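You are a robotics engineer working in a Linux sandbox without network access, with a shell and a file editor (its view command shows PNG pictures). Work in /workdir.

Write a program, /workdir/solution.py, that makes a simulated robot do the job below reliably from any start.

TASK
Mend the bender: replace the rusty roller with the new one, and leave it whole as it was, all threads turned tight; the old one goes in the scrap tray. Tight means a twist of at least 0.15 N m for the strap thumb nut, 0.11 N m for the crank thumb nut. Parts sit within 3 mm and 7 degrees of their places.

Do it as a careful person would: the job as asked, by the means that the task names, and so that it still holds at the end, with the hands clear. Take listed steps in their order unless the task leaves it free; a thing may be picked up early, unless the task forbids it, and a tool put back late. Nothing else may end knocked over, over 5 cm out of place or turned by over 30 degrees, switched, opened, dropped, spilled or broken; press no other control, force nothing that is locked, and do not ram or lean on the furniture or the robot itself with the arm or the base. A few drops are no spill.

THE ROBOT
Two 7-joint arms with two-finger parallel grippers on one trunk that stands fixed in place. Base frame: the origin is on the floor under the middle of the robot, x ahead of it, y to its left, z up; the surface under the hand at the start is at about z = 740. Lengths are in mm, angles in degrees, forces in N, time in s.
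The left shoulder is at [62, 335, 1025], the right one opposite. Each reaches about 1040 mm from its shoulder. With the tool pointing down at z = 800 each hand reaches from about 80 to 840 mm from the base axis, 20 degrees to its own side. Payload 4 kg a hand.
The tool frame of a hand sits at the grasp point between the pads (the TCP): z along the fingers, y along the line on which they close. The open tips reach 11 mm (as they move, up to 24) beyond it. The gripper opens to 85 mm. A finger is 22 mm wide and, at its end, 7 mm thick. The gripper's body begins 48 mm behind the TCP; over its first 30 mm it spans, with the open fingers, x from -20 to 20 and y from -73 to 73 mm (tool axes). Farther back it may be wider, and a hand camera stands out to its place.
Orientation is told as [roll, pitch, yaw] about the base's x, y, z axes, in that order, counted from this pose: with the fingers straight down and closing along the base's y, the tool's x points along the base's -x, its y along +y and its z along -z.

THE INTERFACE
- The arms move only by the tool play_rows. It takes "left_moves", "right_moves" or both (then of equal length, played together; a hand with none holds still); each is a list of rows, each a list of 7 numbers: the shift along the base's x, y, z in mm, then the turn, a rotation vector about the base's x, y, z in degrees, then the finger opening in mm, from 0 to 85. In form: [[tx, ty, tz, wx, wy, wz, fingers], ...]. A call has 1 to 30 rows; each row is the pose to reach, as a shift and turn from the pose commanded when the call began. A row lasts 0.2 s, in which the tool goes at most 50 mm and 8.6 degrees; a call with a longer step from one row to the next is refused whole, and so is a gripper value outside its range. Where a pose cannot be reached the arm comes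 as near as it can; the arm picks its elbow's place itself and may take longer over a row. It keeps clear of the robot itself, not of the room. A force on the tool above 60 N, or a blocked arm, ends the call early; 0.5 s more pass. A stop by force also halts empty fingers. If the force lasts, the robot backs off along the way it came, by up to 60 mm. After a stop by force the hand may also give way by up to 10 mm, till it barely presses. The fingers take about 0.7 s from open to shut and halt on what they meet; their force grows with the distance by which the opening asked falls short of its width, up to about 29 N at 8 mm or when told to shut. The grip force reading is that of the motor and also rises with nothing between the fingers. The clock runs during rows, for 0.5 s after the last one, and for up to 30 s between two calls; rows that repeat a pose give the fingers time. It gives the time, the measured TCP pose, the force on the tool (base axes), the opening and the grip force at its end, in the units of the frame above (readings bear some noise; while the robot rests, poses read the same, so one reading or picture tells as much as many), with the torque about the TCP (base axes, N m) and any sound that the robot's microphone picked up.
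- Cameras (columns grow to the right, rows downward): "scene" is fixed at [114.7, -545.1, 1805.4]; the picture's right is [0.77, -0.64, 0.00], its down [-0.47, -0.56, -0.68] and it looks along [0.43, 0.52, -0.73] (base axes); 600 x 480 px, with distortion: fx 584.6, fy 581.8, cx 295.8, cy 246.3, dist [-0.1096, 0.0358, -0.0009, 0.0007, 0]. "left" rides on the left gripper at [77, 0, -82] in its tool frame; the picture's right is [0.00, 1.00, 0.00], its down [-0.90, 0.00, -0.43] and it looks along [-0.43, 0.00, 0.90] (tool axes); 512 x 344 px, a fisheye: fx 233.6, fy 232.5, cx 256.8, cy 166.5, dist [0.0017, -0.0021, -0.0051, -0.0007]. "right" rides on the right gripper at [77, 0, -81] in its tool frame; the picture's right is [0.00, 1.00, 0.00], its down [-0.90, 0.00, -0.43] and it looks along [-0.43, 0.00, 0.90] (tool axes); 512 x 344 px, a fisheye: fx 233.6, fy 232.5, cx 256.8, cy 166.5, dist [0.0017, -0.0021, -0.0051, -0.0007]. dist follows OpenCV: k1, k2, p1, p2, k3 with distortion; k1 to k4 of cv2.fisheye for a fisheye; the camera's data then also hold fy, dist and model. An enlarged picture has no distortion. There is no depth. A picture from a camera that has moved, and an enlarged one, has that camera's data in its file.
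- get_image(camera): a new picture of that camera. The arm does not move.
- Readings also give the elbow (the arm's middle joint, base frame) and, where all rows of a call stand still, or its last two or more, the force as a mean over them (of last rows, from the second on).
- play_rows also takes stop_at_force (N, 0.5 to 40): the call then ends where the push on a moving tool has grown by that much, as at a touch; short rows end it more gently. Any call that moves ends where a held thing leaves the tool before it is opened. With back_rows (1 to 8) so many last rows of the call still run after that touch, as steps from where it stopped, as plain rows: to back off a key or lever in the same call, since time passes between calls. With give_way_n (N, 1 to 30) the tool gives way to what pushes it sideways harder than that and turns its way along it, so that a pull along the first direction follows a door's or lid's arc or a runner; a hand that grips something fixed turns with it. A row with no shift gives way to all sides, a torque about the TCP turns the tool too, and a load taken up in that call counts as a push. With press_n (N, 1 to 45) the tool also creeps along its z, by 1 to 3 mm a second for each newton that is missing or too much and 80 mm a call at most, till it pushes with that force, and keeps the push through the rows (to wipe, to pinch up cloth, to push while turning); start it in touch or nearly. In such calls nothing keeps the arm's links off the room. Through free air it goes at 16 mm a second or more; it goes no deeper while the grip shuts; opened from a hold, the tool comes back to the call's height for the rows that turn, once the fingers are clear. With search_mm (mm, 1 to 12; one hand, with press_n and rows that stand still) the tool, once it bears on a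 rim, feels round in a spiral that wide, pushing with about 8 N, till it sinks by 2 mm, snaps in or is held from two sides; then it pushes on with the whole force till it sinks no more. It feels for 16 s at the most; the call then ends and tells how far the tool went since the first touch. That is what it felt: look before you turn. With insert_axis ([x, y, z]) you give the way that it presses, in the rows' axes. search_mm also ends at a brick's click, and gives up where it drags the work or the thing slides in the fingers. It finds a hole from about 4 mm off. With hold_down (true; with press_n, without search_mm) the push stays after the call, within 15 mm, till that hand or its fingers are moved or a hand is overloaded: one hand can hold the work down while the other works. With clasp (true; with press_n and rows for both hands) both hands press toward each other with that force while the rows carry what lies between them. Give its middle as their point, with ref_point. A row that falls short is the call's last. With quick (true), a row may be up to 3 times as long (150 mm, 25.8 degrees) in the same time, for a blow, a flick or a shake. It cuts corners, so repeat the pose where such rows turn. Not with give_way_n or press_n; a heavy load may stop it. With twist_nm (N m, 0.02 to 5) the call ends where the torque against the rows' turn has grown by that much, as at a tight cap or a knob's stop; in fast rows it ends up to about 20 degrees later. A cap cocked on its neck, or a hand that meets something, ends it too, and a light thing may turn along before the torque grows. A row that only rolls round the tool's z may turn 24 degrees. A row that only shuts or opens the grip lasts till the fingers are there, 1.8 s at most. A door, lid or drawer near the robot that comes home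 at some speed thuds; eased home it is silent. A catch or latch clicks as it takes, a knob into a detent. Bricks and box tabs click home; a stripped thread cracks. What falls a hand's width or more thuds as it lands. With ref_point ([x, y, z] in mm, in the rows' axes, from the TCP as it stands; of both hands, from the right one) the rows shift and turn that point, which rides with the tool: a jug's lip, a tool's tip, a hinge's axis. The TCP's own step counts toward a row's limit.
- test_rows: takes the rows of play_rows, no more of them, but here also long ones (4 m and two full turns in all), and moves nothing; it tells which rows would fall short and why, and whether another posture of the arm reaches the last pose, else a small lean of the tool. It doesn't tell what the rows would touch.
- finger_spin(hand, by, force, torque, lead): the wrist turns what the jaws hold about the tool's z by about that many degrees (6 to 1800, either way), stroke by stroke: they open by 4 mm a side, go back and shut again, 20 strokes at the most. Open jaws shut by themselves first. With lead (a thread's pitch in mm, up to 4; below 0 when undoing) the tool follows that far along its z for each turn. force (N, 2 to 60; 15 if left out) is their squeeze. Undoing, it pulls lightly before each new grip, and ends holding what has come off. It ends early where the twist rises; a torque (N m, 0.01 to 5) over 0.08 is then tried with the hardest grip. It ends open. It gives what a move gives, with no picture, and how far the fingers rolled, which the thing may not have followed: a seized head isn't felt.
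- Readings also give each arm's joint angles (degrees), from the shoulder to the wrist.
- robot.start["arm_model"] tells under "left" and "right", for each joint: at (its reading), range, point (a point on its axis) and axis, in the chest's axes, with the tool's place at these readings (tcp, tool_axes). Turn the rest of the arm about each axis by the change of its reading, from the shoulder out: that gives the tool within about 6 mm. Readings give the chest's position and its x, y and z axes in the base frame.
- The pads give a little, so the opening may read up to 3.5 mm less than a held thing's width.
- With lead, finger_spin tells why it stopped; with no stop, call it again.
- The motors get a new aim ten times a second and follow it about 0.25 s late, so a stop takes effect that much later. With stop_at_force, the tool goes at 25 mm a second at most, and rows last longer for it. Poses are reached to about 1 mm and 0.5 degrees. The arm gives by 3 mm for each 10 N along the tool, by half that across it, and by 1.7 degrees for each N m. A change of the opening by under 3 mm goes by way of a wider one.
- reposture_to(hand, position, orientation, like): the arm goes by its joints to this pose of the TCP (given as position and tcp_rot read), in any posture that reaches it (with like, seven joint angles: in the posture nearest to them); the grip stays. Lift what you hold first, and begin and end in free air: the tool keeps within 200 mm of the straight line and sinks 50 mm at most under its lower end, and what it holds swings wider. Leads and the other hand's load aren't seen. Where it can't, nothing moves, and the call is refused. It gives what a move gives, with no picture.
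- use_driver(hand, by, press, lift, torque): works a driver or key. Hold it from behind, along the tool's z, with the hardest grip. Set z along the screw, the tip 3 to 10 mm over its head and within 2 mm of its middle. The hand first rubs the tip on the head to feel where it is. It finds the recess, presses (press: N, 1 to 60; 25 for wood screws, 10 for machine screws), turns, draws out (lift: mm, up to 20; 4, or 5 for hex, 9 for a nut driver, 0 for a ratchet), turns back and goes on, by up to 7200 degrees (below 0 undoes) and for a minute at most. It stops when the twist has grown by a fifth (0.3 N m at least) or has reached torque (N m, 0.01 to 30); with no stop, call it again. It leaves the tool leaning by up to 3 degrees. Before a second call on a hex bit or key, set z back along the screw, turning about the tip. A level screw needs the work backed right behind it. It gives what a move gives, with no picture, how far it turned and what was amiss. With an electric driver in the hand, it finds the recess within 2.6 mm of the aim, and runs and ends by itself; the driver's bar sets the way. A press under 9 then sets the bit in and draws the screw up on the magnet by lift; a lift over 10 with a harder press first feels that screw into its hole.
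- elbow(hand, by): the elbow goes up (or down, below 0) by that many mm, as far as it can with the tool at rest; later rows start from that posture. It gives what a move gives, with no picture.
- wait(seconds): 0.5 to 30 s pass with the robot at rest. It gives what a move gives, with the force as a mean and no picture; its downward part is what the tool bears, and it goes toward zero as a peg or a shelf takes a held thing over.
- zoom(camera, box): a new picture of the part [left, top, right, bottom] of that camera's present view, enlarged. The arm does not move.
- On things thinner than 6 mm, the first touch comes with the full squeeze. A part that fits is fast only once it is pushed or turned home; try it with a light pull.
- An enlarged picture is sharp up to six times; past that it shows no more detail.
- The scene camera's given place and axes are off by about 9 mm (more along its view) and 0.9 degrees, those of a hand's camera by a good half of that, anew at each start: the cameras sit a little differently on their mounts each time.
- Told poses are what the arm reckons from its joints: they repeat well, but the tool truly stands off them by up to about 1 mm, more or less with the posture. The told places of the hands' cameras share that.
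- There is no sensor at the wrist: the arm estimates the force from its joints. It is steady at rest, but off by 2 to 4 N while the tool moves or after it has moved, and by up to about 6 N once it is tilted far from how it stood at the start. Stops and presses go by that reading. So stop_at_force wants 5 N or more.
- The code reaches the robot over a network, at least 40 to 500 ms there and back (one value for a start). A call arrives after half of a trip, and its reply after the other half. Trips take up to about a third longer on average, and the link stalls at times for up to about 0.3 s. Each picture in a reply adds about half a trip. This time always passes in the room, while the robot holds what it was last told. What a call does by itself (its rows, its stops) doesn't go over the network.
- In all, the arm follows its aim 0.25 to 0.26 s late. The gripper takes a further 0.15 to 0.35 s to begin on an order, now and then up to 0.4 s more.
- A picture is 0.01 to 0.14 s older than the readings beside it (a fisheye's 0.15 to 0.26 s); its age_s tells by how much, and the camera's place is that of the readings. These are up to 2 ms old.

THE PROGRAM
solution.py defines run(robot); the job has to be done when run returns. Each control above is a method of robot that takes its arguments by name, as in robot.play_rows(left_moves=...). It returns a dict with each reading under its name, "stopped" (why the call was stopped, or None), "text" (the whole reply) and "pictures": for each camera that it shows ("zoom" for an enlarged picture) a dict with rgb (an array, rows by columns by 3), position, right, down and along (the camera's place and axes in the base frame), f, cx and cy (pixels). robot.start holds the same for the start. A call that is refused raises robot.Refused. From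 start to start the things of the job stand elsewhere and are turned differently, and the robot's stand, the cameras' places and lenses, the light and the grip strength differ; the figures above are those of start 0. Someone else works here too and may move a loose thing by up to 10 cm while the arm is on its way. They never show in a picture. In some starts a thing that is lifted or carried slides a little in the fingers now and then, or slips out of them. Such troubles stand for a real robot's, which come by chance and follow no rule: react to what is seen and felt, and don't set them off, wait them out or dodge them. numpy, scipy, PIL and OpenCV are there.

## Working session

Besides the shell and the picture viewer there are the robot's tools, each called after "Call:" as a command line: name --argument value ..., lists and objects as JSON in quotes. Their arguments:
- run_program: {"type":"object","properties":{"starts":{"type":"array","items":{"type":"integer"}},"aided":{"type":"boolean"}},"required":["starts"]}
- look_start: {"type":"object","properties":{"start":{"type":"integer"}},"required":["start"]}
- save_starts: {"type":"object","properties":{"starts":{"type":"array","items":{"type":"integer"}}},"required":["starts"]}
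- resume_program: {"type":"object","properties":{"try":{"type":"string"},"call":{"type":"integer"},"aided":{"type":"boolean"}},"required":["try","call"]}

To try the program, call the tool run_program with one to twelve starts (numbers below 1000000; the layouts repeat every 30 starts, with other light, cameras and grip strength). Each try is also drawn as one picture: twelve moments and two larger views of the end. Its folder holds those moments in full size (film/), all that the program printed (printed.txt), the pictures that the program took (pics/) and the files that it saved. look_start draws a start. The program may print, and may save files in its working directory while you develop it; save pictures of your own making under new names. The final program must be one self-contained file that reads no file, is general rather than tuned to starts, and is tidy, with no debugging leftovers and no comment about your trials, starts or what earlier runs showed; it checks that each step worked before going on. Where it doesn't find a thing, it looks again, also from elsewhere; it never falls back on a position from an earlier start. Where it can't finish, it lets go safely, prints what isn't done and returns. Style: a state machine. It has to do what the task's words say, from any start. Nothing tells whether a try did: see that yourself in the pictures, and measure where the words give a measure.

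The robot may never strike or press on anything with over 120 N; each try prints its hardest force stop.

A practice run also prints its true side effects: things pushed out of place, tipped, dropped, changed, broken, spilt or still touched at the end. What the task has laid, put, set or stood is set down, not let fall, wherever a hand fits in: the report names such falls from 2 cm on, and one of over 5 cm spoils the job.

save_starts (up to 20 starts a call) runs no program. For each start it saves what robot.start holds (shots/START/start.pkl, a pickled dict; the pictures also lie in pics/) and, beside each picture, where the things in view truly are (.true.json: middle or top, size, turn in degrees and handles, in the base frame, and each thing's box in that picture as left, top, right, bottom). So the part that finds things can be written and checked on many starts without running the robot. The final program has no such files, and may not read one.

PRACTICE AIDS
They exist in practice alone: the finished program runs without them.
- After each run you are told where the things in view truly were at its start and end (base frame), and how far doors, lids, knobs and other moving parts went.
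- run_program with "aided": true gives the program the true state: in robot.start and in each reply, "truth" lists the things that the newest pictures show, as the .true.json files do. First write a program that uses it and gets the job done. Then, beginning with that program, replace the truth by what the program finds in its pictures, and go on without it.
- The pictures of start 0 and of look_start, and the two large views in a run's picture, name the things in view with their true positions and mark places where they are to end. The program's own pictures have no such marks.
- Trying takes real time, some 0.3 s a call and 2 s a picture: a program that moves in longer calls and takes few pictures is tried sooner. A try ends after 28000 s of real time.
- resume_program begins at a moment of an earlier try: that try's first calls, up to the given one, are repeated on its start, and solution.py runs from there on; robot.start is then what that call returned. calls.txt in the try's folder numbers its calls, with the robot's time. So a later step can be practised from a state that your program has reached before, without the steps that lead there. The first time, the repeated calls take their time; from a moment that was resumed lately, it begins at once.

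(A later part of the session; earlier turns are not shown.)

```bash
cd /workdir && cat src/e_scene.py
```

```text
# ---------------------------------------------------------------- the bench

FRONT, BACK, WALL = 210, 100, 385   # from the spindle to the bench's front edge, the things behind, the left wall
LOOKOUTS = (-40, 30), (-20, 200), (-20, -170), (-130, 150), (-130, -120)


class Scene:
    """What is known of the things on the bench, the looking that finds it out, and the ways among them."""

    def __init__(self, arm):
        self.arm = arm
        self.bender, self.tray = Thing("bender", FRAME, ON_BENDER), Thing("scrap tray", TRAY)
        self.old = Thing("rusty roller", RUSTY_ROLLER, ON_BENDER, shift(z=32), 110)
        self.new = Thing("new roller", BRASS_ROLLER, LOOSE, shift(z=32), 110)
        self.crank = Thing("crank", CRANK, ON_BENDER, shift(z=84) @ turn("z", 180), 110)
        self.strap = Thing("top strap", STRAP, ON_BENDER, shift(z=54) @ turn("z", 90), 110)
        self.upper = [
            self.strap,
            Thing("right strap thumb nut", BLACK_NUT, ON_BENDER, shift(0, -58, 62), 72, pitch=1.0, tight=0.15),
            Thing("left strap thumb nut", BLACK_NUT, ON_BENDER, shift(0, 58, 62), 72, pitch=1.0, tight=0.15),
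            self.crank,
            Thing("crank thumb nut", RED_NUT, ON_BENDER, shift(z=98), 110, pitch=1.25, tight=0.11)]
        self.parts = [self.old, self.new, *self.upper]
        self.things = [self.bender, self.tray, *self.parts]
        self.held, self.grip = None, np.eye(4)
        self.overview = self.earlier = None

    def seat(self, part):
        return self.bender.pose @ part.seat

    def set_bender(self, pose):
        self.bender.pose = pose
        for part in (self.old, *self.upper):
            part.pose = self.seat(part)

    def standing(self, but=None):
        return [t for t in self.things if t.pose is not None and t is not but and t is not self.held]

    def others(self, but=None):
        return [(t.shape.solids, t.pose) for t in self.standing(but)]

    def cloud(self, but=None):
        return np.vstack([apply(t.pose, t.shape.points) for t in self.standing(but)])

    # ---- ways

    def effort(self, hand, opening, cloud):
        """How awkward a pose of the hand is; infinite where it is out of reach or touches something."""
        arm, (x, y) = self.arm, self.bender.pose[:2, 3]
        roll, bend, twist = arm.wrist_joints(hand) or (0, 0, 0)
        elbow = 0.65 * arm.shoulder[1] + 0.35 * apply(hand, (0, 0, WRIST))[1] - 1.7 * twist
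        if not (abs(roll) < 100 and 10 < bend < 110 and elbow < y + WALL - 70
                and all(-90 < angle < 215 for angle in (twist, arm.twist(hand)))):
            return math.inf
        body, local = apply(hand, corners(HAND_BODY)), apply(np.linalg.inv(hand), cloud)
        behind = max(x + BACK, hand[0, 3] + 30) + 0.65 * (body[:, 2] - BENCH) - body[:, 0]
        gap = min(behind.min(), (y + WALL - body[:, 1]).min(), (body[:, 2] - BENCH).min(),
                  *(box.distance(local) for box in finger_boxes(opening) + HAND_BODY))
        if gap < 1.0:
            return math.inf
        return max(twist, -2.5 * twist) / 150 + tilt_of(hand) / 8 + 25 / gap

    def easiest(self, hands, opening, but=None):
        """The least awkward of the hand's poses, with its effort."""
        cloud = self.cloud(but)
        return min(((self.effort(hand, opening, cloud), hand) for hand in hands), key=lambda entry: entry[0])

    def travel(self, target, opening=None):
        """Goes to target, as high on the way as the hand and its load need to clear all things."""
        arm, cloud = self.arm, self.cloud()
        arm.aim = arm.pose
        boxes = finger_boxes(arm.width if self.held else max(arm.width, opening or 0)) + HAND_BODY
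        if self.held:
            load = apply(self.grip, self.held.shape.points)
            boxes.append(Box(load.min(0), load.max(0)))
        for height in np.arange(BENCH, BENCH + 330, 6):
            ends = [raised(T, max(0, height - T[2, 3])) for T in (arm.pose, target)]
            way = [ends[0], *arm.path(*ends, step=15)]
            if (all(apply(T, corners(boxes))[:, 2].min() > BENCH + 58 for T in way)
                    and all(box.distance(apply(np.linalg.inv(T), cloud)) > 10 for T in way for box in boxes)):
                break
        if opening is not None and not np.allclose(ends[0], arm.pose):
            arm.go(ends[0])
        arm.go(*ends, target, opening=opening, step=25 if self.held else 45)

    def holds(self, part):
        """For each lean of the hand, the easiest way to grip a part where it lies: (effort, hand)."""
        shape = part.shape
        contact = min((part.pose @ c for c in shape.contacts), key=lambda T: round(abs(T[2, 1])))
        room = contact[2, 3] - shape.lowest(part.pose) - 1.3
        if shape.period:
            yaws = heading(contact[:, 1]) + np.array([-90, 90])
        else:
            yaws = heading(contact[:, 2]) + np.arange(0, 360, 15 if abs(contact[2, 2]) > 0.99 else 180)
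        for lean in (0, 10, 20, 30, -15) + (40, LEAN[1], -25, LEAN[0]) * (tilt_of(part.pose) > 10):
            sin, cos = abs(math.sin(math.radians(lean))), math.cos(math.radians(lean))
            corner = np.clip((room - 2.5 * cos) / (sin + 1e-6), 5, 11)
            depth = min(shape.depth, (room - corner * sin) / cos)
            back = turn("y", lean) @ shift(np.sign(lean) * (corner - 11), 0, TIP - depth)
            effort, hand = self.easiest([shift(*contact[:3, 3]) @ turn("z", yaw) @ back for yaw in yaws],
                                        shape.width + 16, but=part)
            if effort < math.inf and depth > 0:
                yield effort + (11 - corner) / 3, hand

    def hands_for(self, shape, pose, grip, twists=range(-60, 181, 30)):
        """The poses of the hand that bring a shape, held in grip, to pose or to one that looks the same."""
        hand = pose @ np.linalg.inv(grip)
        if shape.period:
            angles = np.arange(0, 360, shape.period)
        else:
            angles = np.array(twists) - self.arm.twist(hand)
        return [moved(pose, [0, 0, 0, 0, 0, angle]) @ np.linalg.inv(grip) for angle in angles]

    def seating(self, part, grip):
        """The hand's pose that puts a part on its seat, or a nut on the start of its thread: (effort, hand)."""
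        seat = raised(self.seat(part), TURNS * part.pitch)
        if part is self.crank:
            seat = seat @ turn("z", CRANK_DRAG)
        if tilt_of(grip) > (9 if part.pitch else 36):
            return math.inf, None
        if part.pitch:
            return 0.0, self.hands_for(part.shape, seat, grip, [TWIST[1]])[0]
        return self.easiest(self.hands_for(part.shape, seat, grip), part.shape.width + 12, but=part)

    def scrapping(self, grip):
        """The hand's pose that sets the rusty roller down in the tray: (effort, hand)."""
        shape, toward = self.old.shape, self.arm.shoulder[:2] - self.tray.pose[:2, 3]
        rest, options = righted(shape, grip, LEAN if tilt_of(grip) < 36 else (0, 0)), []
        for nearer in (0, 15):
            spot = shift(*(self.tray.pose[:2, 3] + nearer * toward / np.linalg.norm(toward)), BENCH + 4)
            effort, hand = self.easiest(self.hands_for(shape, spot @ rest, grip), 30, but=self.old)
            options.append((effort + nearer / 20, hand))
        return min(options, key=lambda entry: entry[0])

    def bare_spot(self, shape, grip, taken):
        """The hand's pose that sets a shape down near the bender, away from the points taken: (effort, hand)."""
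        x, y = self.bender.pose[:2, 3]
        things, options = cKDTree(taken[:, :2]), []
        clutter = np.linalg.norm(self.overview.edge_field(4.0), axis=2)
        rest, leaning = righted(shape, grip), tilt_of(grip) > 25
        yaws = range(0, 360, 30) if leaning else {0: [0], 180: [0, 90], 360: [180, 210, 240]}[shape.period]
        for dx, dy, yaw in grid(range(-165, 61, 15), range(-210, 271, 15), yaws):
            pose = shift(x + dx, y + dy, BENCH) @ turn("z", yaw) @ rest
            points = apply(pose, shape.points)
            room = things.query(points[::3, :2])[0].min()
            border = min(points[:, 0].min() - x + FRONT, x + BACK - points[:, 0].max(),
                         y + WALL - 60 - points[:, 1].max())
            if room > 16 and border > 22 and not self.over_tray(pose):
                busy = sample(clutter, self.overview.project(apply(pose, shape.outside))).mean()
                cost = math.hypot(dx, dy) / 70 + (50 + 50 * leaning) / (room - 12) + 70 / (border - 12) + 5 * busy
                options.append((cost, pose))
        best = math.inf, None
        for cost, pose in sorted(options, key=lambda entry: entry[0]):
            if cost + 1.5 + tilt_of(rest @ np.linalg.inv(grip)) / 8 < best[0]:
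                hands = [pose @ np.linalg.inv(grip)] if leaning else self.hands_for(shape, pose, grip, (0, 45, 90, 180))
                effort, hand = self.easiest(hands, shape.width + 16)
                best = min(best, (cost + effort, hand), key=lambda entry: entry[0])
        return best

    def parking(self):
        """Where the hand sets its load down, leaving room for the long strap while that is yet to come off."""
        taken = self.cloud()
        if self.strap.where == self.old.where == ON_BENDER:
            grip = shift(z=STRAP.depth - TIP) @ np.linalg.inv(STRAP.contacts[0])
            effort, hand = self.bare_spot(STRAP, grip, taken)
            if effort < math.inf:
                taken = np.vstack([taken, apply(hand @ grip, STRAP.points)])
        return self.bare_spot(self.held.shape, self.grip, taken)

    def over_tray(self, pose):
        tray = self.tray.pose
        return tray is not None and np.abs(apply(np.linalg.inv(tray), pose[:3, 3])[:2]).max() < 50

    def over_pin(self, part, pose):
        return part.seat is not None and apart(pose, self.seat(part)) < 12

    def is_astray(self, part):
        """Whether a loose part lies otherwise than upright on the bare bench."""
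        T = part.pose
        return part.where == LOOSE and (tilt_of(T) > 10 or T[2, 3] > BENCH + 8 or self.over_tray(T))

    def ground(self, places, but=None):
        """The points of the bench, the tray's floor or the bender's steps at these places."""
        spots = np.c_[places, np.full(len(places), BENCH)]
        for thing, box in ((self.tray, TRAY_FLOOR), (self.bender, FRAME.solids[0]), (self.bender, FRAME.solids[1])):
            if thing in self.standing(but):
                local = apply(np.linalg.inv(thing.pose), spots)
                spots[((local > box.low) & (local < box.high))[:, :2].all(1), 2] = BENCH + box.high[2]
        return spots

    # ---- looking

    def view(self, thing=None, pose=None, margin=10):
        """A picture from where the hand is: all of it, or an enlargement of a thing at pose."""
        arm = self.arm
        in_hand = [(finger_boxes(arm.width, 1.0), arm.pose)]
        if self.held:
            in_hand.append((self.held.shape.solids, arm.pose @ self.grip))
        if thing is None:
            return View(arm.picture(), arm.pose, arm.mount, in_hand)
        points = apply(pose, thing.shape.points)
        return View(arm.picture(np.vstack([points + margin * way for way in (*np.eye(3), *-np.eye(3))])),
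                    arm.pose, arm.mount, in_hand)

    def look_from(self, x, y):
        """Takes the overview from high above a place."""
        arm, place = self.arm, shift(x, y, BENCH + 325)
        while np.linalg.norm(apply(arm.facing(place, lean=12), (0, 0, WRIST)) - arm.shoulder) > REACH[1]:
            place = shift(x=-10) @ place
        if arm.pose[2, 3] < BENCH + 230:
            arm.go(raised(arm.aim, BENCH + 230 - arm.pose[2, 3]))
        arm.straighten(arm.facing(place, lean=12))
        arm.go(opening=85)
        self.earlier, self.overview = self.overview, self.view()

    def refine(self, thing, guess, views, half, rise=0):
        """A thing's pose within half of guess and up to rise above it, with the share of its outline that is met."""
        shape, others = thing.shape, self.others(thing)
        turns, droop = bool(shape.period) or abs(guess[2, 2]) < 0.9, 2 * (shape is CRANK and len(views) > 1)
        motions = grid(span(half, 1.5), span(half, 1.5), np.arange(rise + 1), [0], [0], span(12 * turns, 2.5))
        marks = sum(rate_poses(view, shape.solids, guess, motions, 2.0, others) for view in views)
        start = moved(guess, motions[marks.argmax()])
        return fit_pose(views, shape.solids, start, [half / 3, half / 3, 4 * bool(rise), droop, droop, 4 * turns],
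                        np.maximum(FINE, shape.slack), others)

    def has_room(self, thing, pose):
        """Whether a pose of a thing is not merely the outline of another one."""
        return np.median(cKDTree(self.cloud(thing)).query(apply(pose, thing.shape.points))[0]) > 3.6

    def note(self, thing, pose, met):
        """Takes a pose that fits the pictures for a thing's own; tells whether it did."""
        found = met > good_fit(pose) and self.has_room(thing, pose)
        if found:
            thing.pose = pose
        return found

    def go_and_view(self, thing, pose, twists, stand, margin):
        """A picture of pose and its margin from the easiest of some sides, with the hand at stand; None out of reach."""
        middle = shift(*thing.shape.middle(pose))
        effort, hand = self.easiest([self.arm.facing(middle, twist, lean) @ stand
                                     for twist in twists for lean in (0, 12, 25, -12)], 85)
        if effort == math.inf:
            return None
        self.travel(hand)
        return self.view(thing, pose, margin)

    def look_closely(self, thing, rise=0):
        """Looks whether a thing is about where it was, and notes just where."""
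        view = self.go_and_view(thing, thing.pose, (0, 45, 90), shift(37, 0, 138), 14)
        return bool(view) and self.note(thing, *self.refine(thing, thing.pose, [view], 1.5 if rise else 15, rise))

    def best_pose(self, thing, views, rests, spots):
        """The pose of a thing, turned anyhow in one of the rests on one of the spots, that fits the views best.

        Gives it with the share of its outline that is met.
        """
        shape, others, place = thing.shape, self.others(thing), shift(*np.median(spots, 0))
        offsets, starts, fits = np.c_[spots - place[:3, 3], 0 * spots], [], [(0.0, place, 0.0)]

        def rate(T, motions, reach):
            return sum(rate_poses(view, shape.solids, T, motions, reach) for view in views)

        for rest in rests:
            poses = shape.turned(rest)
            marks = np.array([rate(place @ T, offsets, 3.0 if shape.period else 2.0) for T in poses])
            for _ in range(5):
                which, where = np.unravel_index(marks.argmax(), marks.shape)
                marks[which, np.linalg.norm(spots - spots[where], axis=1) < 7] = -np.inf
                starts.append(shift(*spots[where]) @ poses[which])
        for T in [T for T in starts if self.has_room(thing, T)]:
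            turns = bool(shape.period) or abs(T[2, 2]) < 0.99
            motions = level_motions(4.5, 1.5, span(8 * turns, 2))
            T = moved(T, motions[rate(T, motions, 1.5).argmax()])
            for sigma, handicap in (([2, 2, 0, 0, 0, 4 * turns], 0.45), ([3, 3, 3, 6, 6, 6 * turns], 0.57)):
                pose, met = fit_pose(views, shape.solids, T, sigma, np.maximum((3,) + FINE, shape.slack), others)
                length = sum(len(outline(shape.solids, pose, view.eye, 1.0, others)[0]) for view in views)
                colour = np.mean([colour_mark(view, shape, pose[None]) for view in views])
                fits.append((length * (met + 0.15 * colour - handicap), pose, met))
        return max(fits, key=lambda entry: entry[0])[1:]

    def make_out(self, thing, guess, rests, spots):
        """Looks at guess from two sides, whether a thing lies there in one of the rests on one of the spots."""
        views = [self.go_and_view(thing, guess, twists, shift(z=135), 25) for twists in ((-30, 0, 30), (110, 170))]
        views = [view for view in views if view]
        return bool(views) and self.note(thing, *self.best_pose(thing, views, rests, spots))

    def find_on_pin(self, part):
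        seat, period = self.seat(part), part.shape.period
        spots = seat[:3, 3] + grid(span(6, 2), span(6, 2), np.arange(0, part.pin - part.seat[2, 3] + 2, 2))
        if not self.make_out(part, raised(seat, 10), [np.eye(4)], spots):
            return False
        askew = period and abs(wrap(yaw_of(part.pose) - yaw_of(seat), period)) > 10
        part.where = JAMMED if not part.pitch and (askew or part.pose[2, 3] > seat[2, 3] + 3) else ON_BENDER
        return True

    def find_near(self, thing, guess):
        shape = thing.shape
        spots = self.ground(shape.middle(guess)[:2] + grid(span(24, 2), span(24, 2)), thing)
        if not self.make_out(thing, raised(guess, np.median(spots[:, 2]) - shape.lowest(guess)), shape.rests, spots):
            return False
        thing.where = LOOSE
        return True

    def seems_there(self, thing):
        """Whether the overview shows a thing about where it was."""
        if thing.pose is None:
            return False
        motions = level_motions(6, 2)
        edges = rate_poses(self.overview, thing.shape.solids, thing.pose, motions, 3.0, self.others(thing))
        pose = moved(thing.pose, motions[edges.argmax()])
        return edges.max() * colour_mark(self.overview, thing.shape, pose[None])[0] > 0.2

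    def is_unmoved(self, thing):
        return thing.pose is not None and not thing.doubted and self.look_closely(thing)

    def guesses(self, thing):
        """Poses worth a close look for a thing: where the bench has changed, where it was, what the lookouts show."""
        x, y = self.bender.pose[:2, 3]
        spots = self.ground(grid(x + np.arange(8 - FRONT, 280, 3), y + np.arange(-420, WALL, 3)), thing)
        if thing.pose is not None:
            for colour in (thing.shape.colour, -thing.shape.colour):
                changed = changed_spots(self.overview, self.earlier, spots, colour)
                changed = changed[np.argsort(np.linalg.norm(changed - thing.pose[:3, 3], axis=1))[:2000]]
                if len(changed):
                    yield self.best_pose(thing, [self.overview], thing.shape.rests, changed)[0]
                yield thing.pose
        spots = spots[cKDTree(self.cloud(thing)).query(spots + (0, 0, 10))[0] > 8][::3]
        for dx, dy in LOOKOUTS:
            self.look_from(x + dx, y + dy)
            found = likely_poses(self.overview, thing.shape, spots, self.others(thing))
            yield from [pose for mark, pose in found if mark > 0.15][:3]

    def search(self, thing):
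        """Finds a thing anew; tells whether it did."""
        if thing.pose is not None and self.over_pin(thing, thing.pose) and self.find_on_pin(thing):
            return True
        tried = []
        for guess in self.guesses(thing):
            middle = thing.shape.middle(guess)[:2]
            if all(np.linalg.norm(middle - other) > 15 for other in tried):
                if self.find_near(thing, guess):
                    return True
                tried.append(middle)
        return thing.seat is not None and self.find_on_pin(thing)

    def measure_grip(self):
        """Looks how the load now lies in the fingers; tells whether it could be made out."""
        arm, shape = self.arm, self.held.shape
        points = apply(arm.pose @ self.grip, shape.points)
        picture = arm.picture(np.vstack([points + (0, 0, 5), points - (0, 0, 5)]))
        view = View(picture, np.eye(4), arm.mount, [(finger_boxes(arm.width, 1.0), np.eye(4))])
        ray = (self.grip @ shape.contacts[0])[:3, 3] - view.eye
        ray = ray * (1, 0, 1) / np.linalg.norm(ray)
        slides = grid(span(9, 0.6), span(10, 2))
        grip, met = fit_pose([view], shape.solids, self.grip, [1.5, 0.5, 0, 0, 0, 0.5], FINE[1:])
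        fits = [(met + 0.06, grip)]
        for depth in (0, -2.5, 2.5, -5, 5, 8):
            motions = np.c_[depth * ray + slides[:, :1] * np.cross(ray, (0, 1, 0)), slides[:, 1:] * (0, 1, 0)]
            marks = rate_poses(view, shape.solids, self.grip, motions, 1.0) - 0.012 * np.abs(slides[:, 1])
            grip, met = fit_pose([view], shape.solids, moved(self.grip, motions[marks.argmax()]),
                                 [3, 0.5, 3, 0.5, 4 if shape.period else 1, 0.5], FINE[1:])
            fits.append((met - 0.005 * np.linalg.norm(row(self.grip, grip, 0)), grip))
        met, grip = max(fits, key=lambda entry: entry[0])
        if met > GOOD_FIT:
            self.grip = grip
        return met > GOOD_FIT


def between_pads(shape, grip):
    """A part's pose in the hand once the pads have pushed it to their middle and square to them."""
    contact = max(shape.contacts, key=lambda c: abs((grip @ c)[1, 1]))
    T = grip @ contact
    pitch, flip = math.degrees(math.atan2(T[0, 2], T[2, 2])), 180 * (shape.period > 0 and T[1, 1] < 0)
    return shift(T[0, 3], 0, T[2, 3]) @ turn("y", pitch) @ turn("z", flip) @ np.linalg.inv(contact)


def righted(shape, grip, leans=LEAN):
    """How a part that is held in grip comes down on the origin, as near to upright as the hand can lean."""
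    hand = shape.rests[0] @ np.linalg.inv(grip)
    lean = math.degrees(math.atan2(-hand[2, 0], hand[2, 2]))
    pose = shape.grounded(hand @ turn("y", np.clip(lean, *leans) - lean) @ grip)
    tips = apply(pose @ np.linalg.inv(grip), corners(finger_boxes(shape.width)))[:, 2].min()
    return raised(pose, max(0, -tips))
```

```bash
cd /workdir && cat src/0_head.py src/c_things.py src/d_arm.py; cat dev/hooks.py; cat dev/x3.py
```

```text
"""Mends the bender: takes it apart, swaps the rusty roller for the new one and builds it up again.

The left arm does the work. Its camera finds things by laying the outlines of simple models on the
pictures' edges. Poses are 4x4 matrices in the base frame; lengths are in mm, angles in degrees.
A hand's pose has its origin at the TCP, z up along the tool, y along the closing line and the camera at -x.
"""
import functools
import itertools
import math

import cv2
import numpy as np
from scipy.spatial import cKDTree
from scipy.spatial.transform import Rotation

BENCH = 740.0       # height of the bench
TIP = 23.8          # how far the nearly shut fingers reach beyond the TCP
WRIST = 309.5       # from the TCP back to the wrist
UPPER_ARM, FOREARM = 420, 316
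REACH = 265, 722    # usable distance of the wrist from the shoulder
LEAN = -35, 50      # how far the hand can lean near the bench; above 0 the camera is lifted
TWIST = -70, 180    # a stroke's ends, as the hand's yaw from its natural one
TURNS = 6           # turns of a thumb nut from the thread's start to its seat
CRANK_DRAG = 5      # how far the tightening nut turns the crank along
SKIN = 0.25         # depth within a solid from which it hides a point
EDGE = 0.025        # contrast of a faint edge
DARK = 25           # brightness below which a picture is mostly grain


# ---------------------------------------------------------------- the things

class Shape:
    """What a thing looks like and where it is gripped; its origin is the middle of its foot.

    colour weighs the log of red, green and blue so that the points inside stand out from those outside
    by about 1. After a turn by period it looks the same (0: round). rests are the ways in which it may lie,
    the upright one first. The pads bear on one of the contacts, along its y, and their tips reach depth
    beyond it; the opening then reads about width. Its edges show within slack of the solids' ones.
    """

    def __init__(self, solids, colour, inside, outside, period=0, rests=(np.eye(4),),
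                 contacts=(), depth=0, width=0, slack=0.5):
        self.solids, self.colour, self.inside, self.outside = solids, np.array(colour), inside, outside
        self.period, self.slack, self.contacts, self.depth, self.width = period, slack, contacts, depth, width
        self.points = np.vstack([solid.fill(6) for solid in solids])
        self.rests = [self.grounded(rest) for rest in rests]

    def middle(self, T):
        return apply(T, (self.points.min(0) + self.points.max(0)) / 2)

    def lowest(self, T):
        return min(apply(T, self.points)[:, 2].min(), T[2, 3])

    def grounded(self, T):
        """T shifted so that the shape lies on the origin."""
        return shift(*-self.middle(T)[:2], -self.lowest(T)) @ T

    def turned(self, rest):
        """A rest in all the directions that look different."""
        period = self.period if abs(rest[2, 2]) > 0.99 else 360
        return [turn("z", yaw) @ rest for yaw in range(0, period or 1, 12)]


def around(r, z, x=0.0):
    return circle(r, (x, 0, z), r * 0.6)[0]


def thumb_nut(r, collar, bore, colour):
    solids = [Cylinder(collar, 0, 5.3, rims=(0,)), Cylinder(r, 5.3, 15), Ring(bore, 15), Ring(bore, 0)]
    return Shape(solids, colour, around(0.62 * r, 12), around(r + 8, 8),
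                 rests=[turn("y", tilt) for tilt in (0, 50, 90, 135, 180)],
                 contacts=[shift(z=10)], depth=7, width=1.93 * r)


def roller(colour):
    solids = [Cylinder(17.9, 0.2, 6.2), Cylinder(17.9, 9.6, 15.2), Cylinder(8, 0.2, 50.4, rims=(50.4,)),
              Ring(7, 52), Ring(4.28, 52), Ring(4.28, 0)]
    return Shape(solids, colour, np.vstack([around(13, 11), around(5.5, 45)]), around(27, 8),
                 rests=[turn("y", tilt) for tilt in (0, 90, 105)], contacts=[shift(z=41)], depth=11, width=15)


RED_NUT = thumb_nut(14.7, 8, 4.28, (2.2, -2.2, 0))
BLACK_NUT = thumb_nut(12.25, 7, 3.29, (-2.2, 0, 0))
BRASS_ROLLER = roller((0, 2.0, -2.0))
RUSTY_ROLLER = roller((3.0, -3.0, 0))
STRAP = Shape(
    [Box((-70.6, -14.6, 0.3), (70.6, 14.6, 7.9)), Ring(8.85, 7.9), Ring(3.85, 7.9, 58), Ring(3.85, 7.9, -58)],
    (1.0, 0, 1.5), grid([-45, -22, 22, 45, 66], [-8, 8], [8]), grid([-55, 0, 55], [-25, 25], [4]),
    period=180, rests=[np.eye(4), turn("y", 18), turn("x", 45)], contacts=[shift(z=4)], depth=2.7, width=29.5)
CRANK = Shape(
    [Cylinder(12, 0, 14), Ring(4.28, 14), Box((10, -6.8, 3.5), (68, 6.8, 9)),
     Cylinder(6.2, 11, 18, 62, rims=(11,), sides=False), Cylinder(8.5, 18, 37, 62, rims=(35,))],
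    (0, -2.2, 0), np.vstack([around(8, 10)[::2], grid([18, 26, 34, 42], [0], [8]), grid([59, 65], [0], [22, 32])]),
    np.vstack([grid([22, 40], [-17, 17], [-4, 20]), [(0, 21, -8), (0, -21, 22), (-21, 0, 7), (82, 0, 20)]]),
    period=360, rests=[turn("y", 3), turn("x", 88), turn("x", -88)],
    contacts=[shift(30, 0, 7), shift(62, 0, 28) @ turn("z", 90)], depth=5, width=13.5)
TRAY = Shape(
    [Wall((-46, y, 0), (46, y + 3, 28.5)) for y in (-55, 52)]
    + [Wall((x, -46, 0), (x + 3, 46, 28.5)) for x in (-55, 52)],
    (1.6, -1.6, 0), grid([-44, 0, 44], [-44, 0, 44], [20]),
    np.vstack([grid([-68, 68], [-35, 35], [15]), grid([-35, 35], [-68, 68], [15])]), period=90, slack=1.2)
TRAY_FLOOR = Box((-52, -52, 0), (52, 52, 4))
# The bender's fixed frame has its origin on the bench under the spindle.
FRAME = Shape(
    [Box((-72.5, -99, 0), (36.5, 99, 20)), Box((-61.4, -84, 20), (25, 84, 32)), Cylinder(4, 32, 109, rims=())]
    + [solid for y in (-30, 30) for solid in
       (Cylinder(13, 32, 48, -32.5, y), Ring(10.5, 48, -32.5, y), Ring(6.5, 48, -32.5, y))]
    + [solid for y in (-58, 58) for solid in (Cylinder(8, 32, 54, 0, y), Cylinder(3, 54, 72, 0, y, rims=()))],
    (-4.0, 4.0, 0), grid([-52, -40, -28], [-74, -60, 60, 74], [32]),
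    np.vstack([grid([-45, -20, 10], [-92, 92], [20]), [(0, 0, 113), (-60, 0, 120)]]), period=360)

ON_BENDER, JAMMED, LOOSE, IN_HAND, IN_TRAY = "on the bender", "jammed", "loose", "in the hand", "in the tray"


class Thing:
    """A thing of the job. A part has its seat in the bender's frame, on a pin whose top is at the height pin."""

    def __init__(self, name, shape, where=LOOSE, seat=None, pin=0, pitch=0, tight=0):
        self.name, self.shape, self.where, self.seat, self.pin = name, shape, where, seat, pin
        self.pitch, self.tight = pitch, tight
        self.pose = None
        self.checked = self.doubted = False
        self.mishaps = self.takes = 0


def finger_boxes(opening, inset=0.0):
    """The two fingers in the hand's frame."""
    inner = opening / 2 - inset
    steps = [(11, 8, -TIP, -14), (11, 18, -14, 14), (19, 36, 14, 48)]
    return [Box((-x, y, low), (x, y + thick, high)) for x, thick, low, high in steps for y in (inner, -inner - thick)]


HAND_BODY = [Box((-20, -73, 48), (20, 73, 78)), Box((-45, -52, 70), (45, 52, 300)),
             Box((-108, -22, 68), (-45, 22, 125))]


# ---------------------------------------------------------------- the arm

class Trouble(Exception):
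    """A step did not work out."""


def hand_pose(reply, side="left"):
    pose = shift(*reply[side + "_position"])
    pose[:3, :3] = Rotation.from_euler("xyz", reply[side + "_tcp_rot"], degrees=True).as_matrix()
    return pose


def row(start, end, opening):
    return [*map(float, end[:3, 3] - start[:3, 3]), *map(float, rotvec(end @ np.linalg.inv(start))), float(opening)]


class Arm:
    """The left arm: aim is the pose last commanded, pose the one last measured."""

    def __init__(self, robot):
        self.robot, start = robot, robot.start
        self.shoulder = start["chest position"] + np.dot(start["arm_model"]["left"]["point"][1], start["chest axes"])
        self.opening = 85.0
        self.read(start)
        self.aim = self.pose
        self.lens = start["pictures"]["left"]
        self.mount = np.linalg.inv(self.pose) @ told_camera(self.lens)

    def read(self, reply):
        self.pose, self.stopped = hand_pose(reply), reply["stopped"]
        self.width, self.torque = reply["left_grip_width"], reply["left_torque"][2]

    def natural_yaw(self, T):
        """The yaw at which the last joint is at its middle: the camera is on the far side."""
        return 180 + heading(T[:3, 3] - self.shoulder)

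    def twist(self, T):
        return wrap(yaw_of(T) - self.natural_yaw(T) - 65) + 65

    def wrist_joints(self, hand):
        """With the elbow upright: the forearm's roll, the wrist's bend and the last joint's twist; None out of reach."""
        wrist = apply(hand, (0, 0, WRIST)) - self.shoulder
        far = np.linalg.norm(wrist)
        if not REACH[0] < far < REACH[1]:
            return None
        dip = math.acos((FOREARM ** 2 + far ** 2 - UPPER_ARM ** 2) / (2 * FOREARM * far)) - math.asin(wrist[2] / far)
        R = (turn("z", 180 + heading(wrist)) @ turn("y", 90 - math.degrees(dip))).T @ hand
        return heading(-R[:, 2]), tilt_of(R), wrap(heading((R[2, 0], -R[2, 1])) - 65) + 65

    def facing(self, T, twist=0.0, lean=0.0):
        """The hand at T's place; a lean above 0 lifts the camera."""
        return shift(*T[:3, 3]) @ turn("z", self.natural_yaw(T) + twist) @ turn("y", lean)

    def path(self, start, end, step=45.0):
        """Poses a row apart; the hand never turns through the last joint's stop."""
        ends = []
        for T in (start, end):
            yaw = self.natural_yaw(T) + self.twist(T)
            ends.append(np.r_[T[:3, 3], rotvec(T @ turn("z", -yaw)), yaw])
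        change = ends[1] - ends[0]
        count = max(np.linalg.norm(change[:3]) / step, (np.linalg.norm(change[3:6]) + abs(change[6])) / 8)
        return [small_motion(q) @ turn("z", q[6]) for q in np.linspace(*ends, 2 + int(count))[1:]]

    def send(self, rows, end, **options):
        self.read(self.robot.play_rows(left_moves=rows, **options))
        self.aim, self.opening = self.pose if self.stopped else end, rows[-1][6]
        if self.stopped and not options:
            raise Trouble(f"the arm was stopped ({self.stopped})")

    def play(self, poses, opening=None, **options):
        opening = self.opening if opening is None else opening
        for first in range(0, len(poses), 20):
            batch = poses[first:first + 20]
            self.send([row(self.aim, T, opening) for T in batch], batch[-1], **options)
            if self.stopped:
                break

    def go(self, *corners, opening=None, step=45.0):
        """Moves through free air and comes to rest."""
        poses = [self.aim]
        for corner in corners:
            if not np.allclose(corner, poses[-1], atol=1e-3):
                poses += self.path(poses[-1], corner, step)
        self.play(poses[1:] + poses[-1:], opening)

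    def home_in(self, target):
        """Comes down on target in short steps that take out the arm's error without reversing its joints."""
        for height, gain in ((6, 1.0), (3, 0.7), (0, 0.6)):
            error = np.array(row(self.aim, self.pose, 0)[:6])
            self.aim = moved(self.aim, gain * error)
            self.play(self.path(self.aim, raised(target, height)))

    def feel(self, target, force):
        """Moves slowly toward target till something resists; tells whether something did."""
        self.play(self.path(self.aim, target, step=5.0), stop_at_force=force)
        return bool(self.stopped)

    def feel_for_hole(self):
        self.send([[0.0] * 7] * 2, self.aim, press_n=8, search_mm=4, insert_axis=[0, 0, -1])
        self.aim = self.pose

    def set_fingers(self, opening):
        self.play([self.aim], opening)

    def roll(self, angle, rise=0.0, step=24.0, opening=None, **options):
        """Turns the upright hand about its own axis; the fingers go to opening first."""
        rows = [] if opening is None else [[0.0] * 6 + [float(opening)]]
        opening = self.opening if opening is None else opening
        shares = np.linspace(0, 1, 1 + math.ceil(abs(angle) / step))[1:]
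        rows += [[0.0, 0.0, float(rise * k), 0.0, 0.0, float(angle * k), float(opening)] for k in shares]
        self.send(rows, raised(self.aim, rise) @ turn("z", angle), **options)

    def straighten(self, target):
        """Goes to target with the elbow upright and the last joint at its middle."""
        swing = 180 - self.natural_yaw(target)
        angles = Rotation.from_matrix(target[:3, :3]).as_euler("xyz", degrees=True)
        self.read(self.robot.reposture_to(hand="left", position=target[:3, 3].tolist(), orientation=angles.tolist(),
                                          like=[float(swing), 40, 0, 80, 0, 60, 0]))
        self.aim = self.pose
        if self.stopped:
            raise Trouble(f"the arm was stopped ({self.stopped})")

    def picture(self, points=None):
        """The camera's whole view, or an enlargement of the part of it that holds the points."""
        if points is None:
            return self.robot.get_image(camera="left")["pictures"]["left"]
        pixels = View(self.lens, self.pose, self.mount).project(points)
        size = np.array(self.lens["rgb"].shape[1::-1])
        half = np.clip(np.ptp(pixels, axis=0).max() / 2 + 14, 44, 150)
        middle = np.clip((pixels.min(0) + pixels.max(0)) / 2, half, size - half)
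        box = [int(v) for v in (*(middle - half), *(middle + half))]
        return self.robot.zoom(camera="left", box=box)["pictures"]["zoom"]


def park_right_arm(robot):
    """Takes the right hand out of the way, turning its last joint away from the stop."""
    start = hand_pose(robot.start, "right")
    way = np.array([350, -340, 1100]) - start[:3, 3]
    yaw = -math.copysign(40, robot.start["right_joint angles"][6])
    shares = np.linspace(0, 1, 7 + int(np.linalg.norm(way) / 45))[1:]
    robot.play_rows(right_moves=[[*map(float, way * k), 0, 0, float(yaw * k), 85] for k in shares])




# ======== dev hooks
import pickle, time, traceback, builtins
LOG = []; CUR = {'truth': [], 't': 0, 'job': None, 'calls': 0, 'elbow': (0, '')}
_LOGF = open('log.txt', 'w')
def print(*a):
    builtins.print(*a, file=_LOGF); _LOGF.flush()
    if str(a[0]).startswith(('END', 'Trace', 'Not done')): builtins.print(*a)
NAMES = {'crank': 'bender crank', 'left strap thumb nut': 'strap thumb nut', 'right strap thumb nut': 'strap thumb nut', 'bender': 'guide roller'}
def R1(v, n=1): return str(np.round(np.asarray(v, float), n).tolist()).replace(' ', '')
class Proxy:
    def __init__(s, r): s.r = r; s.start = r.start; s.Refused = r.Refused
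    def __getattr__(s, n):
        f = getattr(s.r, n)
        def g(**k):
            o = f(**k); CUR['calls'] += 1
            if 't' in o: CUR['t'] = o['t']; CUR['o'] = {a: b for a, b in o.items() if a.startswith('left')}
            if 'left_elbow' in o: CUR['elbow'] = max(CUR['elbow'], (o['left_elbow'][1], f"c{CUR['calls']}"))
            if o.get('truth') and n in ('zoom', 'get_image'): CUR['truth'] = o['truth']
            if n in ('zoom', 'get_image'):
                p = dict(list(o['pictures'].values())[0]); p['rgb'] = cv2.imencode('.png', p['rgb'])[1]
                j = CUR['job']
                LOG.append(dict(pic=p, hand=j.arm.pose, mount=j.arm.mount, width=j.arm.width, truth=o.get('truth'), state=CUR.get('state'), part=j.part and j.part.name, t=CUR['t'], call=CUR['calls'], grip=j.scene.grip, held=j.scene.held and j.scene.held.name, poses={t.name: t.pose for t in j.scene.things}))
            extra = [l for l in o['text'].split('\n') if l and not l.startswith(('left', 'right', 'chest', 't:', 'stops so'))] if 't' in o else []
            extra = [l for l in extra if not ('stop_at_force' in k and 'as much as was asked' in l) and 'torque grew' not in l]
            if extra: print('      !', CUR['calls'], n, '; '.join(extra)[:200], 'at', o.get('left_position'))
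            return o
        return g
def verr(thing, pose):
    ts = [t for t in CUR['truth'] if t['name'] == NAMES.get(thing.name, thing.name) and 'centre' in t]
    if not ts or thing.name == 'bender': return ''
    p = apply(pose, thing.shape.points); c = apply(pose, (thing.shape.points.min(0) + thing.shape.points.max(0)) / 2)
    if thing.name == 'crank': c = apply(pose, (29.5, 0, 20))
    t = min(ts, key=lambda t: np.linalg.norm(c - t['centre']))
    y = f" dyaw {wrap(yaw_of(pose) - t['yaw'], thing.shape.period):.1f}" if thing.shape.period else ''
    return f"err {R1(c - t['centre'])}{y} tilt {t['tilt']}"
def hook(cls, name):
    def deco(f):
        orig = getattr(cls, name)
        def g(self, *a, **k): return f(orig, self, *a, **k)
        g.__name__ = name; setattr(cls, name, g)
    return deco
@hook(Scene, 'refine')
def _(orig, s, thing, guess, view, half, rise=0, **k):
    pose, met = orig(s, thing, guess, view, half, rise, **k); LOG[-1].update(fit=(thing.name, guess, pose, met))
    print(f'    see#{len(LOG)-1} {thing.name} met {met:.2f} at {R1(pose[:3,3])} yaw {yaw_of(pose):.1f} tilt {tilt_of(pose):.0f}', verr(thing, pose)); return pose, met
@hook(Scene, 'measure_grip')
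def _(orig, s):
    g = s.grip; ok = orig(s); LOG[-1].update(fit=(s.held.name, s.arm.pose @ g, s.arm.pose @ s.grip, ok))
    print(f'    hand#{len(LOG)-1} {s.held.name} ok {ok} slid {R1(row(g, s.grip, 0)[:6])} yaw {yaw_of(s.arm.pose):.0f}', verr(s.held, s.arm.pose @ s.grip)); return ok
@hook(Scene, 'best_pose')
def _(orig, s, thing, views, rests, spots):
    pose, met = orig(s, thing, views, rests, spots)
    for e in LOG[-len(views):]: e.update(fit=(thing.name, pose, pose, met))
    print(f'    make#{len(LOG)-1} x{len(views)} {thing.name} met {met:.2f} at {R1(pose[:3,3])} tilt {tilt_of(pose):.0f}', verr(thing, pose)); return pose, met
@hook(Job, 'close_on')
def _(orig, s, hand):
    try: orig(s, hand)
    finally:
        if tilt_of(hand) > 5 or tilt_of(s.part.pose) > 8: print(f'    grip lean {math.degrees(math.atan2(-hand[2, 0], hand[2, 2])):.0f} width {s.arm.width} off {R1(row(hand, s.arm.pose, 0)[:6])} wj {R1(s.arm.wrist_joints(hand) or 0, 0)} j {R1(CUR["o"]["left_joint angles"], 0)}')
@hook(Job, 'set_down')
def _(orig, s, hand, where):
    if tilt_of(hand) > 5 or tilt_of(s.scene.grip) > 8: print(f'    down lean {math.degrees(math.atan2(-hand[2, 0], hand[2, 2])):.0f} rest {tilt_of(hand @ s.scene.grip):.0f} off {R1(row(raised(hand, 30), s.arm.pose, 0)[:6])} wj {R1(s.arm.wrist_joints(hand) or 0, 0)} j {R1(CUR["o"]["left_joint angles"], 0)}')
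    orig(s, hand, where)
@hook(Scene, 'search')
def _(orig, s, thing):
    print('    search', thing.name); return orig(s, thing)
@hook(Job, 'push_home')
def _(orig, s, hand):
    ok = orig(s, hand); print(f'    push {ok} off {R1(s.arm.pose[:3,3] - hand[:3,3])} F {CUR["o"]["left_ft_force"]}'); return ok
@hook(Job, 'twist_borne')
def _(orig, s, *a):
    v = orig(s, *a); print(f'    twist {v:.2f} left {s.turns_left():.2f}')
    if s.part.name == 'crank thumb nut': peek(s, 'after test')
    return v
def peek(job, label):
    if not job.robot.start.get('truth'): return
    o = job.robot.r.get_image(camera='left'); CUR['calls'] += 1
    print('    peek', label, [(t['name'][:8], t['yaw'], t['tilt'], t['centre'][2]) for t in o['truth'] if 'crank' in t['name']])
@hook(Job, 'wind')
def _(orig, s, turns):
    if turns < 0 and s.part.name == 'crank thumb nut' and (s.turns_left() < 1.5 or s.turns_left() > 5): peek(s, f'left {s.turns_left():.2f}')
    return orig(s, turns)
@hook(Job, 'comes_up')
def _(orig, s):
    z = s.arm.pose[2, 3]; play = s.arm.play; got = []
    def spy(*a, **k):
        play(*a, **k); got.append((round(s.arm.pose[2, 3] - z, 1), CUR['o']['left_ft_force'][2]))
    s.arm.play = spy
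    try: ok = orig(s)
    finally: del s.arm.play
    print(f'    pull {ok} rise/F {got[0][0]} {got[0][1]}'); return ok
@hook(Arm, 'feel_for_hole')
def _(orig, s):
    a = s.pose; orig(s); print('    spiral', R1(s.pose[:3, 3] - a[:3, 3]))
_likely = likely_poses
def likely_poses(view, shape, spots, *a, **k):
    f = _likely(view, shape, spots, *a, **k); print(f'    likely#{len(LOG)-1}', [(round(float(m), 2), R1(p[:3, 3], 0), round(tilt_of(p))) for m, p in f[:3]]); return f
def make_job(robot): job = Job(robot); return job, job.begin
def run(robot):
    robot = Proxy(robot); job, state = make_job(robot); CUR['job'] = job; mishaps = 0
    try:
        while state:
            CUR['state'] = state.__name__
            if state.__name__ != 'plan': print(f"{CUR['t']:.0f}s c{CUR['calls']} {state.__name__} {job.part and job.part.name}")
            try:
                name = state.__name__; state = state()
                if name == 'calibrate': print('    bender', R1(job.scene.bender.pose[:3, 3]), round(yaw_of(job.scene.bender.pose), 2), 'mount', R1(job.arm.mount[:3, 3]), verr(job.scene.upper[-1], job.scene.upper[-1].pose))
            except (Trouble, robot.Refused) as trouble:
                mishaps += 1; state = job.recover(trouble)
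    except Exception:
        print(traceback.format_exc())
    finally:
        print('END t', CUR['t'], 'calls', CUR['calls'], 'mishaps', mishaps, 'elbow', CUR.get('elbow'), 'cpu', round(time.process_time()))
        pickle.dump(LOG, open('log.pkl', 'wb'))
RNG = None; DROPPED = set()
@hook(Scene, 'travel')
def _(orig, s, target, opening=None):
    global RNG
    arm = s.arm; part = s.held
    if RNG is None: RNG = np.random.default_rng(int(abs(arm.robot.start['left_position'][0] * 10)) + SEED)
    key = part and (part.name, s.old.where == ON_BENDER)
    if not part or key in DROPPED or tilt_of(s.grip) > 31: return orig(s, target, opening)
    DROPPED.add(key)
    if RNG.random() > (P_OFF if key[1] or part in (s.old, s.new) else P_ON): return orig(s, target, opening)
    got = []; arm.go = lambda *c, **k: got.extend(c)
    orig(s, target, opening); del arm.go
    poses = [arm.aim]
    for c in got[:-1]:
        if not np.allclose(c, poses[-1], atol=1e-3): poses += arm.path(poses[-1], c, 25)
    poses = (poses[1:] + poses[-1:] * 2)[:30]
    d = np.array([apart(p, s.bender.pose) for p in poses]); want = RNG.uniform(*RANGE)
    k = max(0, int(np.argmin(np.abs(d - want))) - 2); w = arm.width + 9; poses = poses[:k + 5]
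    arm.send([row(arm.aim, T, 0 if i < k else w) for i, T in enumerate(poses)], poses[-1])
    arm.set_fingers(0)
    print('DROP', part.name, round(want))
    raise Trouble('dropped on purpose')
SEED, P_OFF, P_ON, RANGE = 0, 1.0, 0.0, (40, 140)
```

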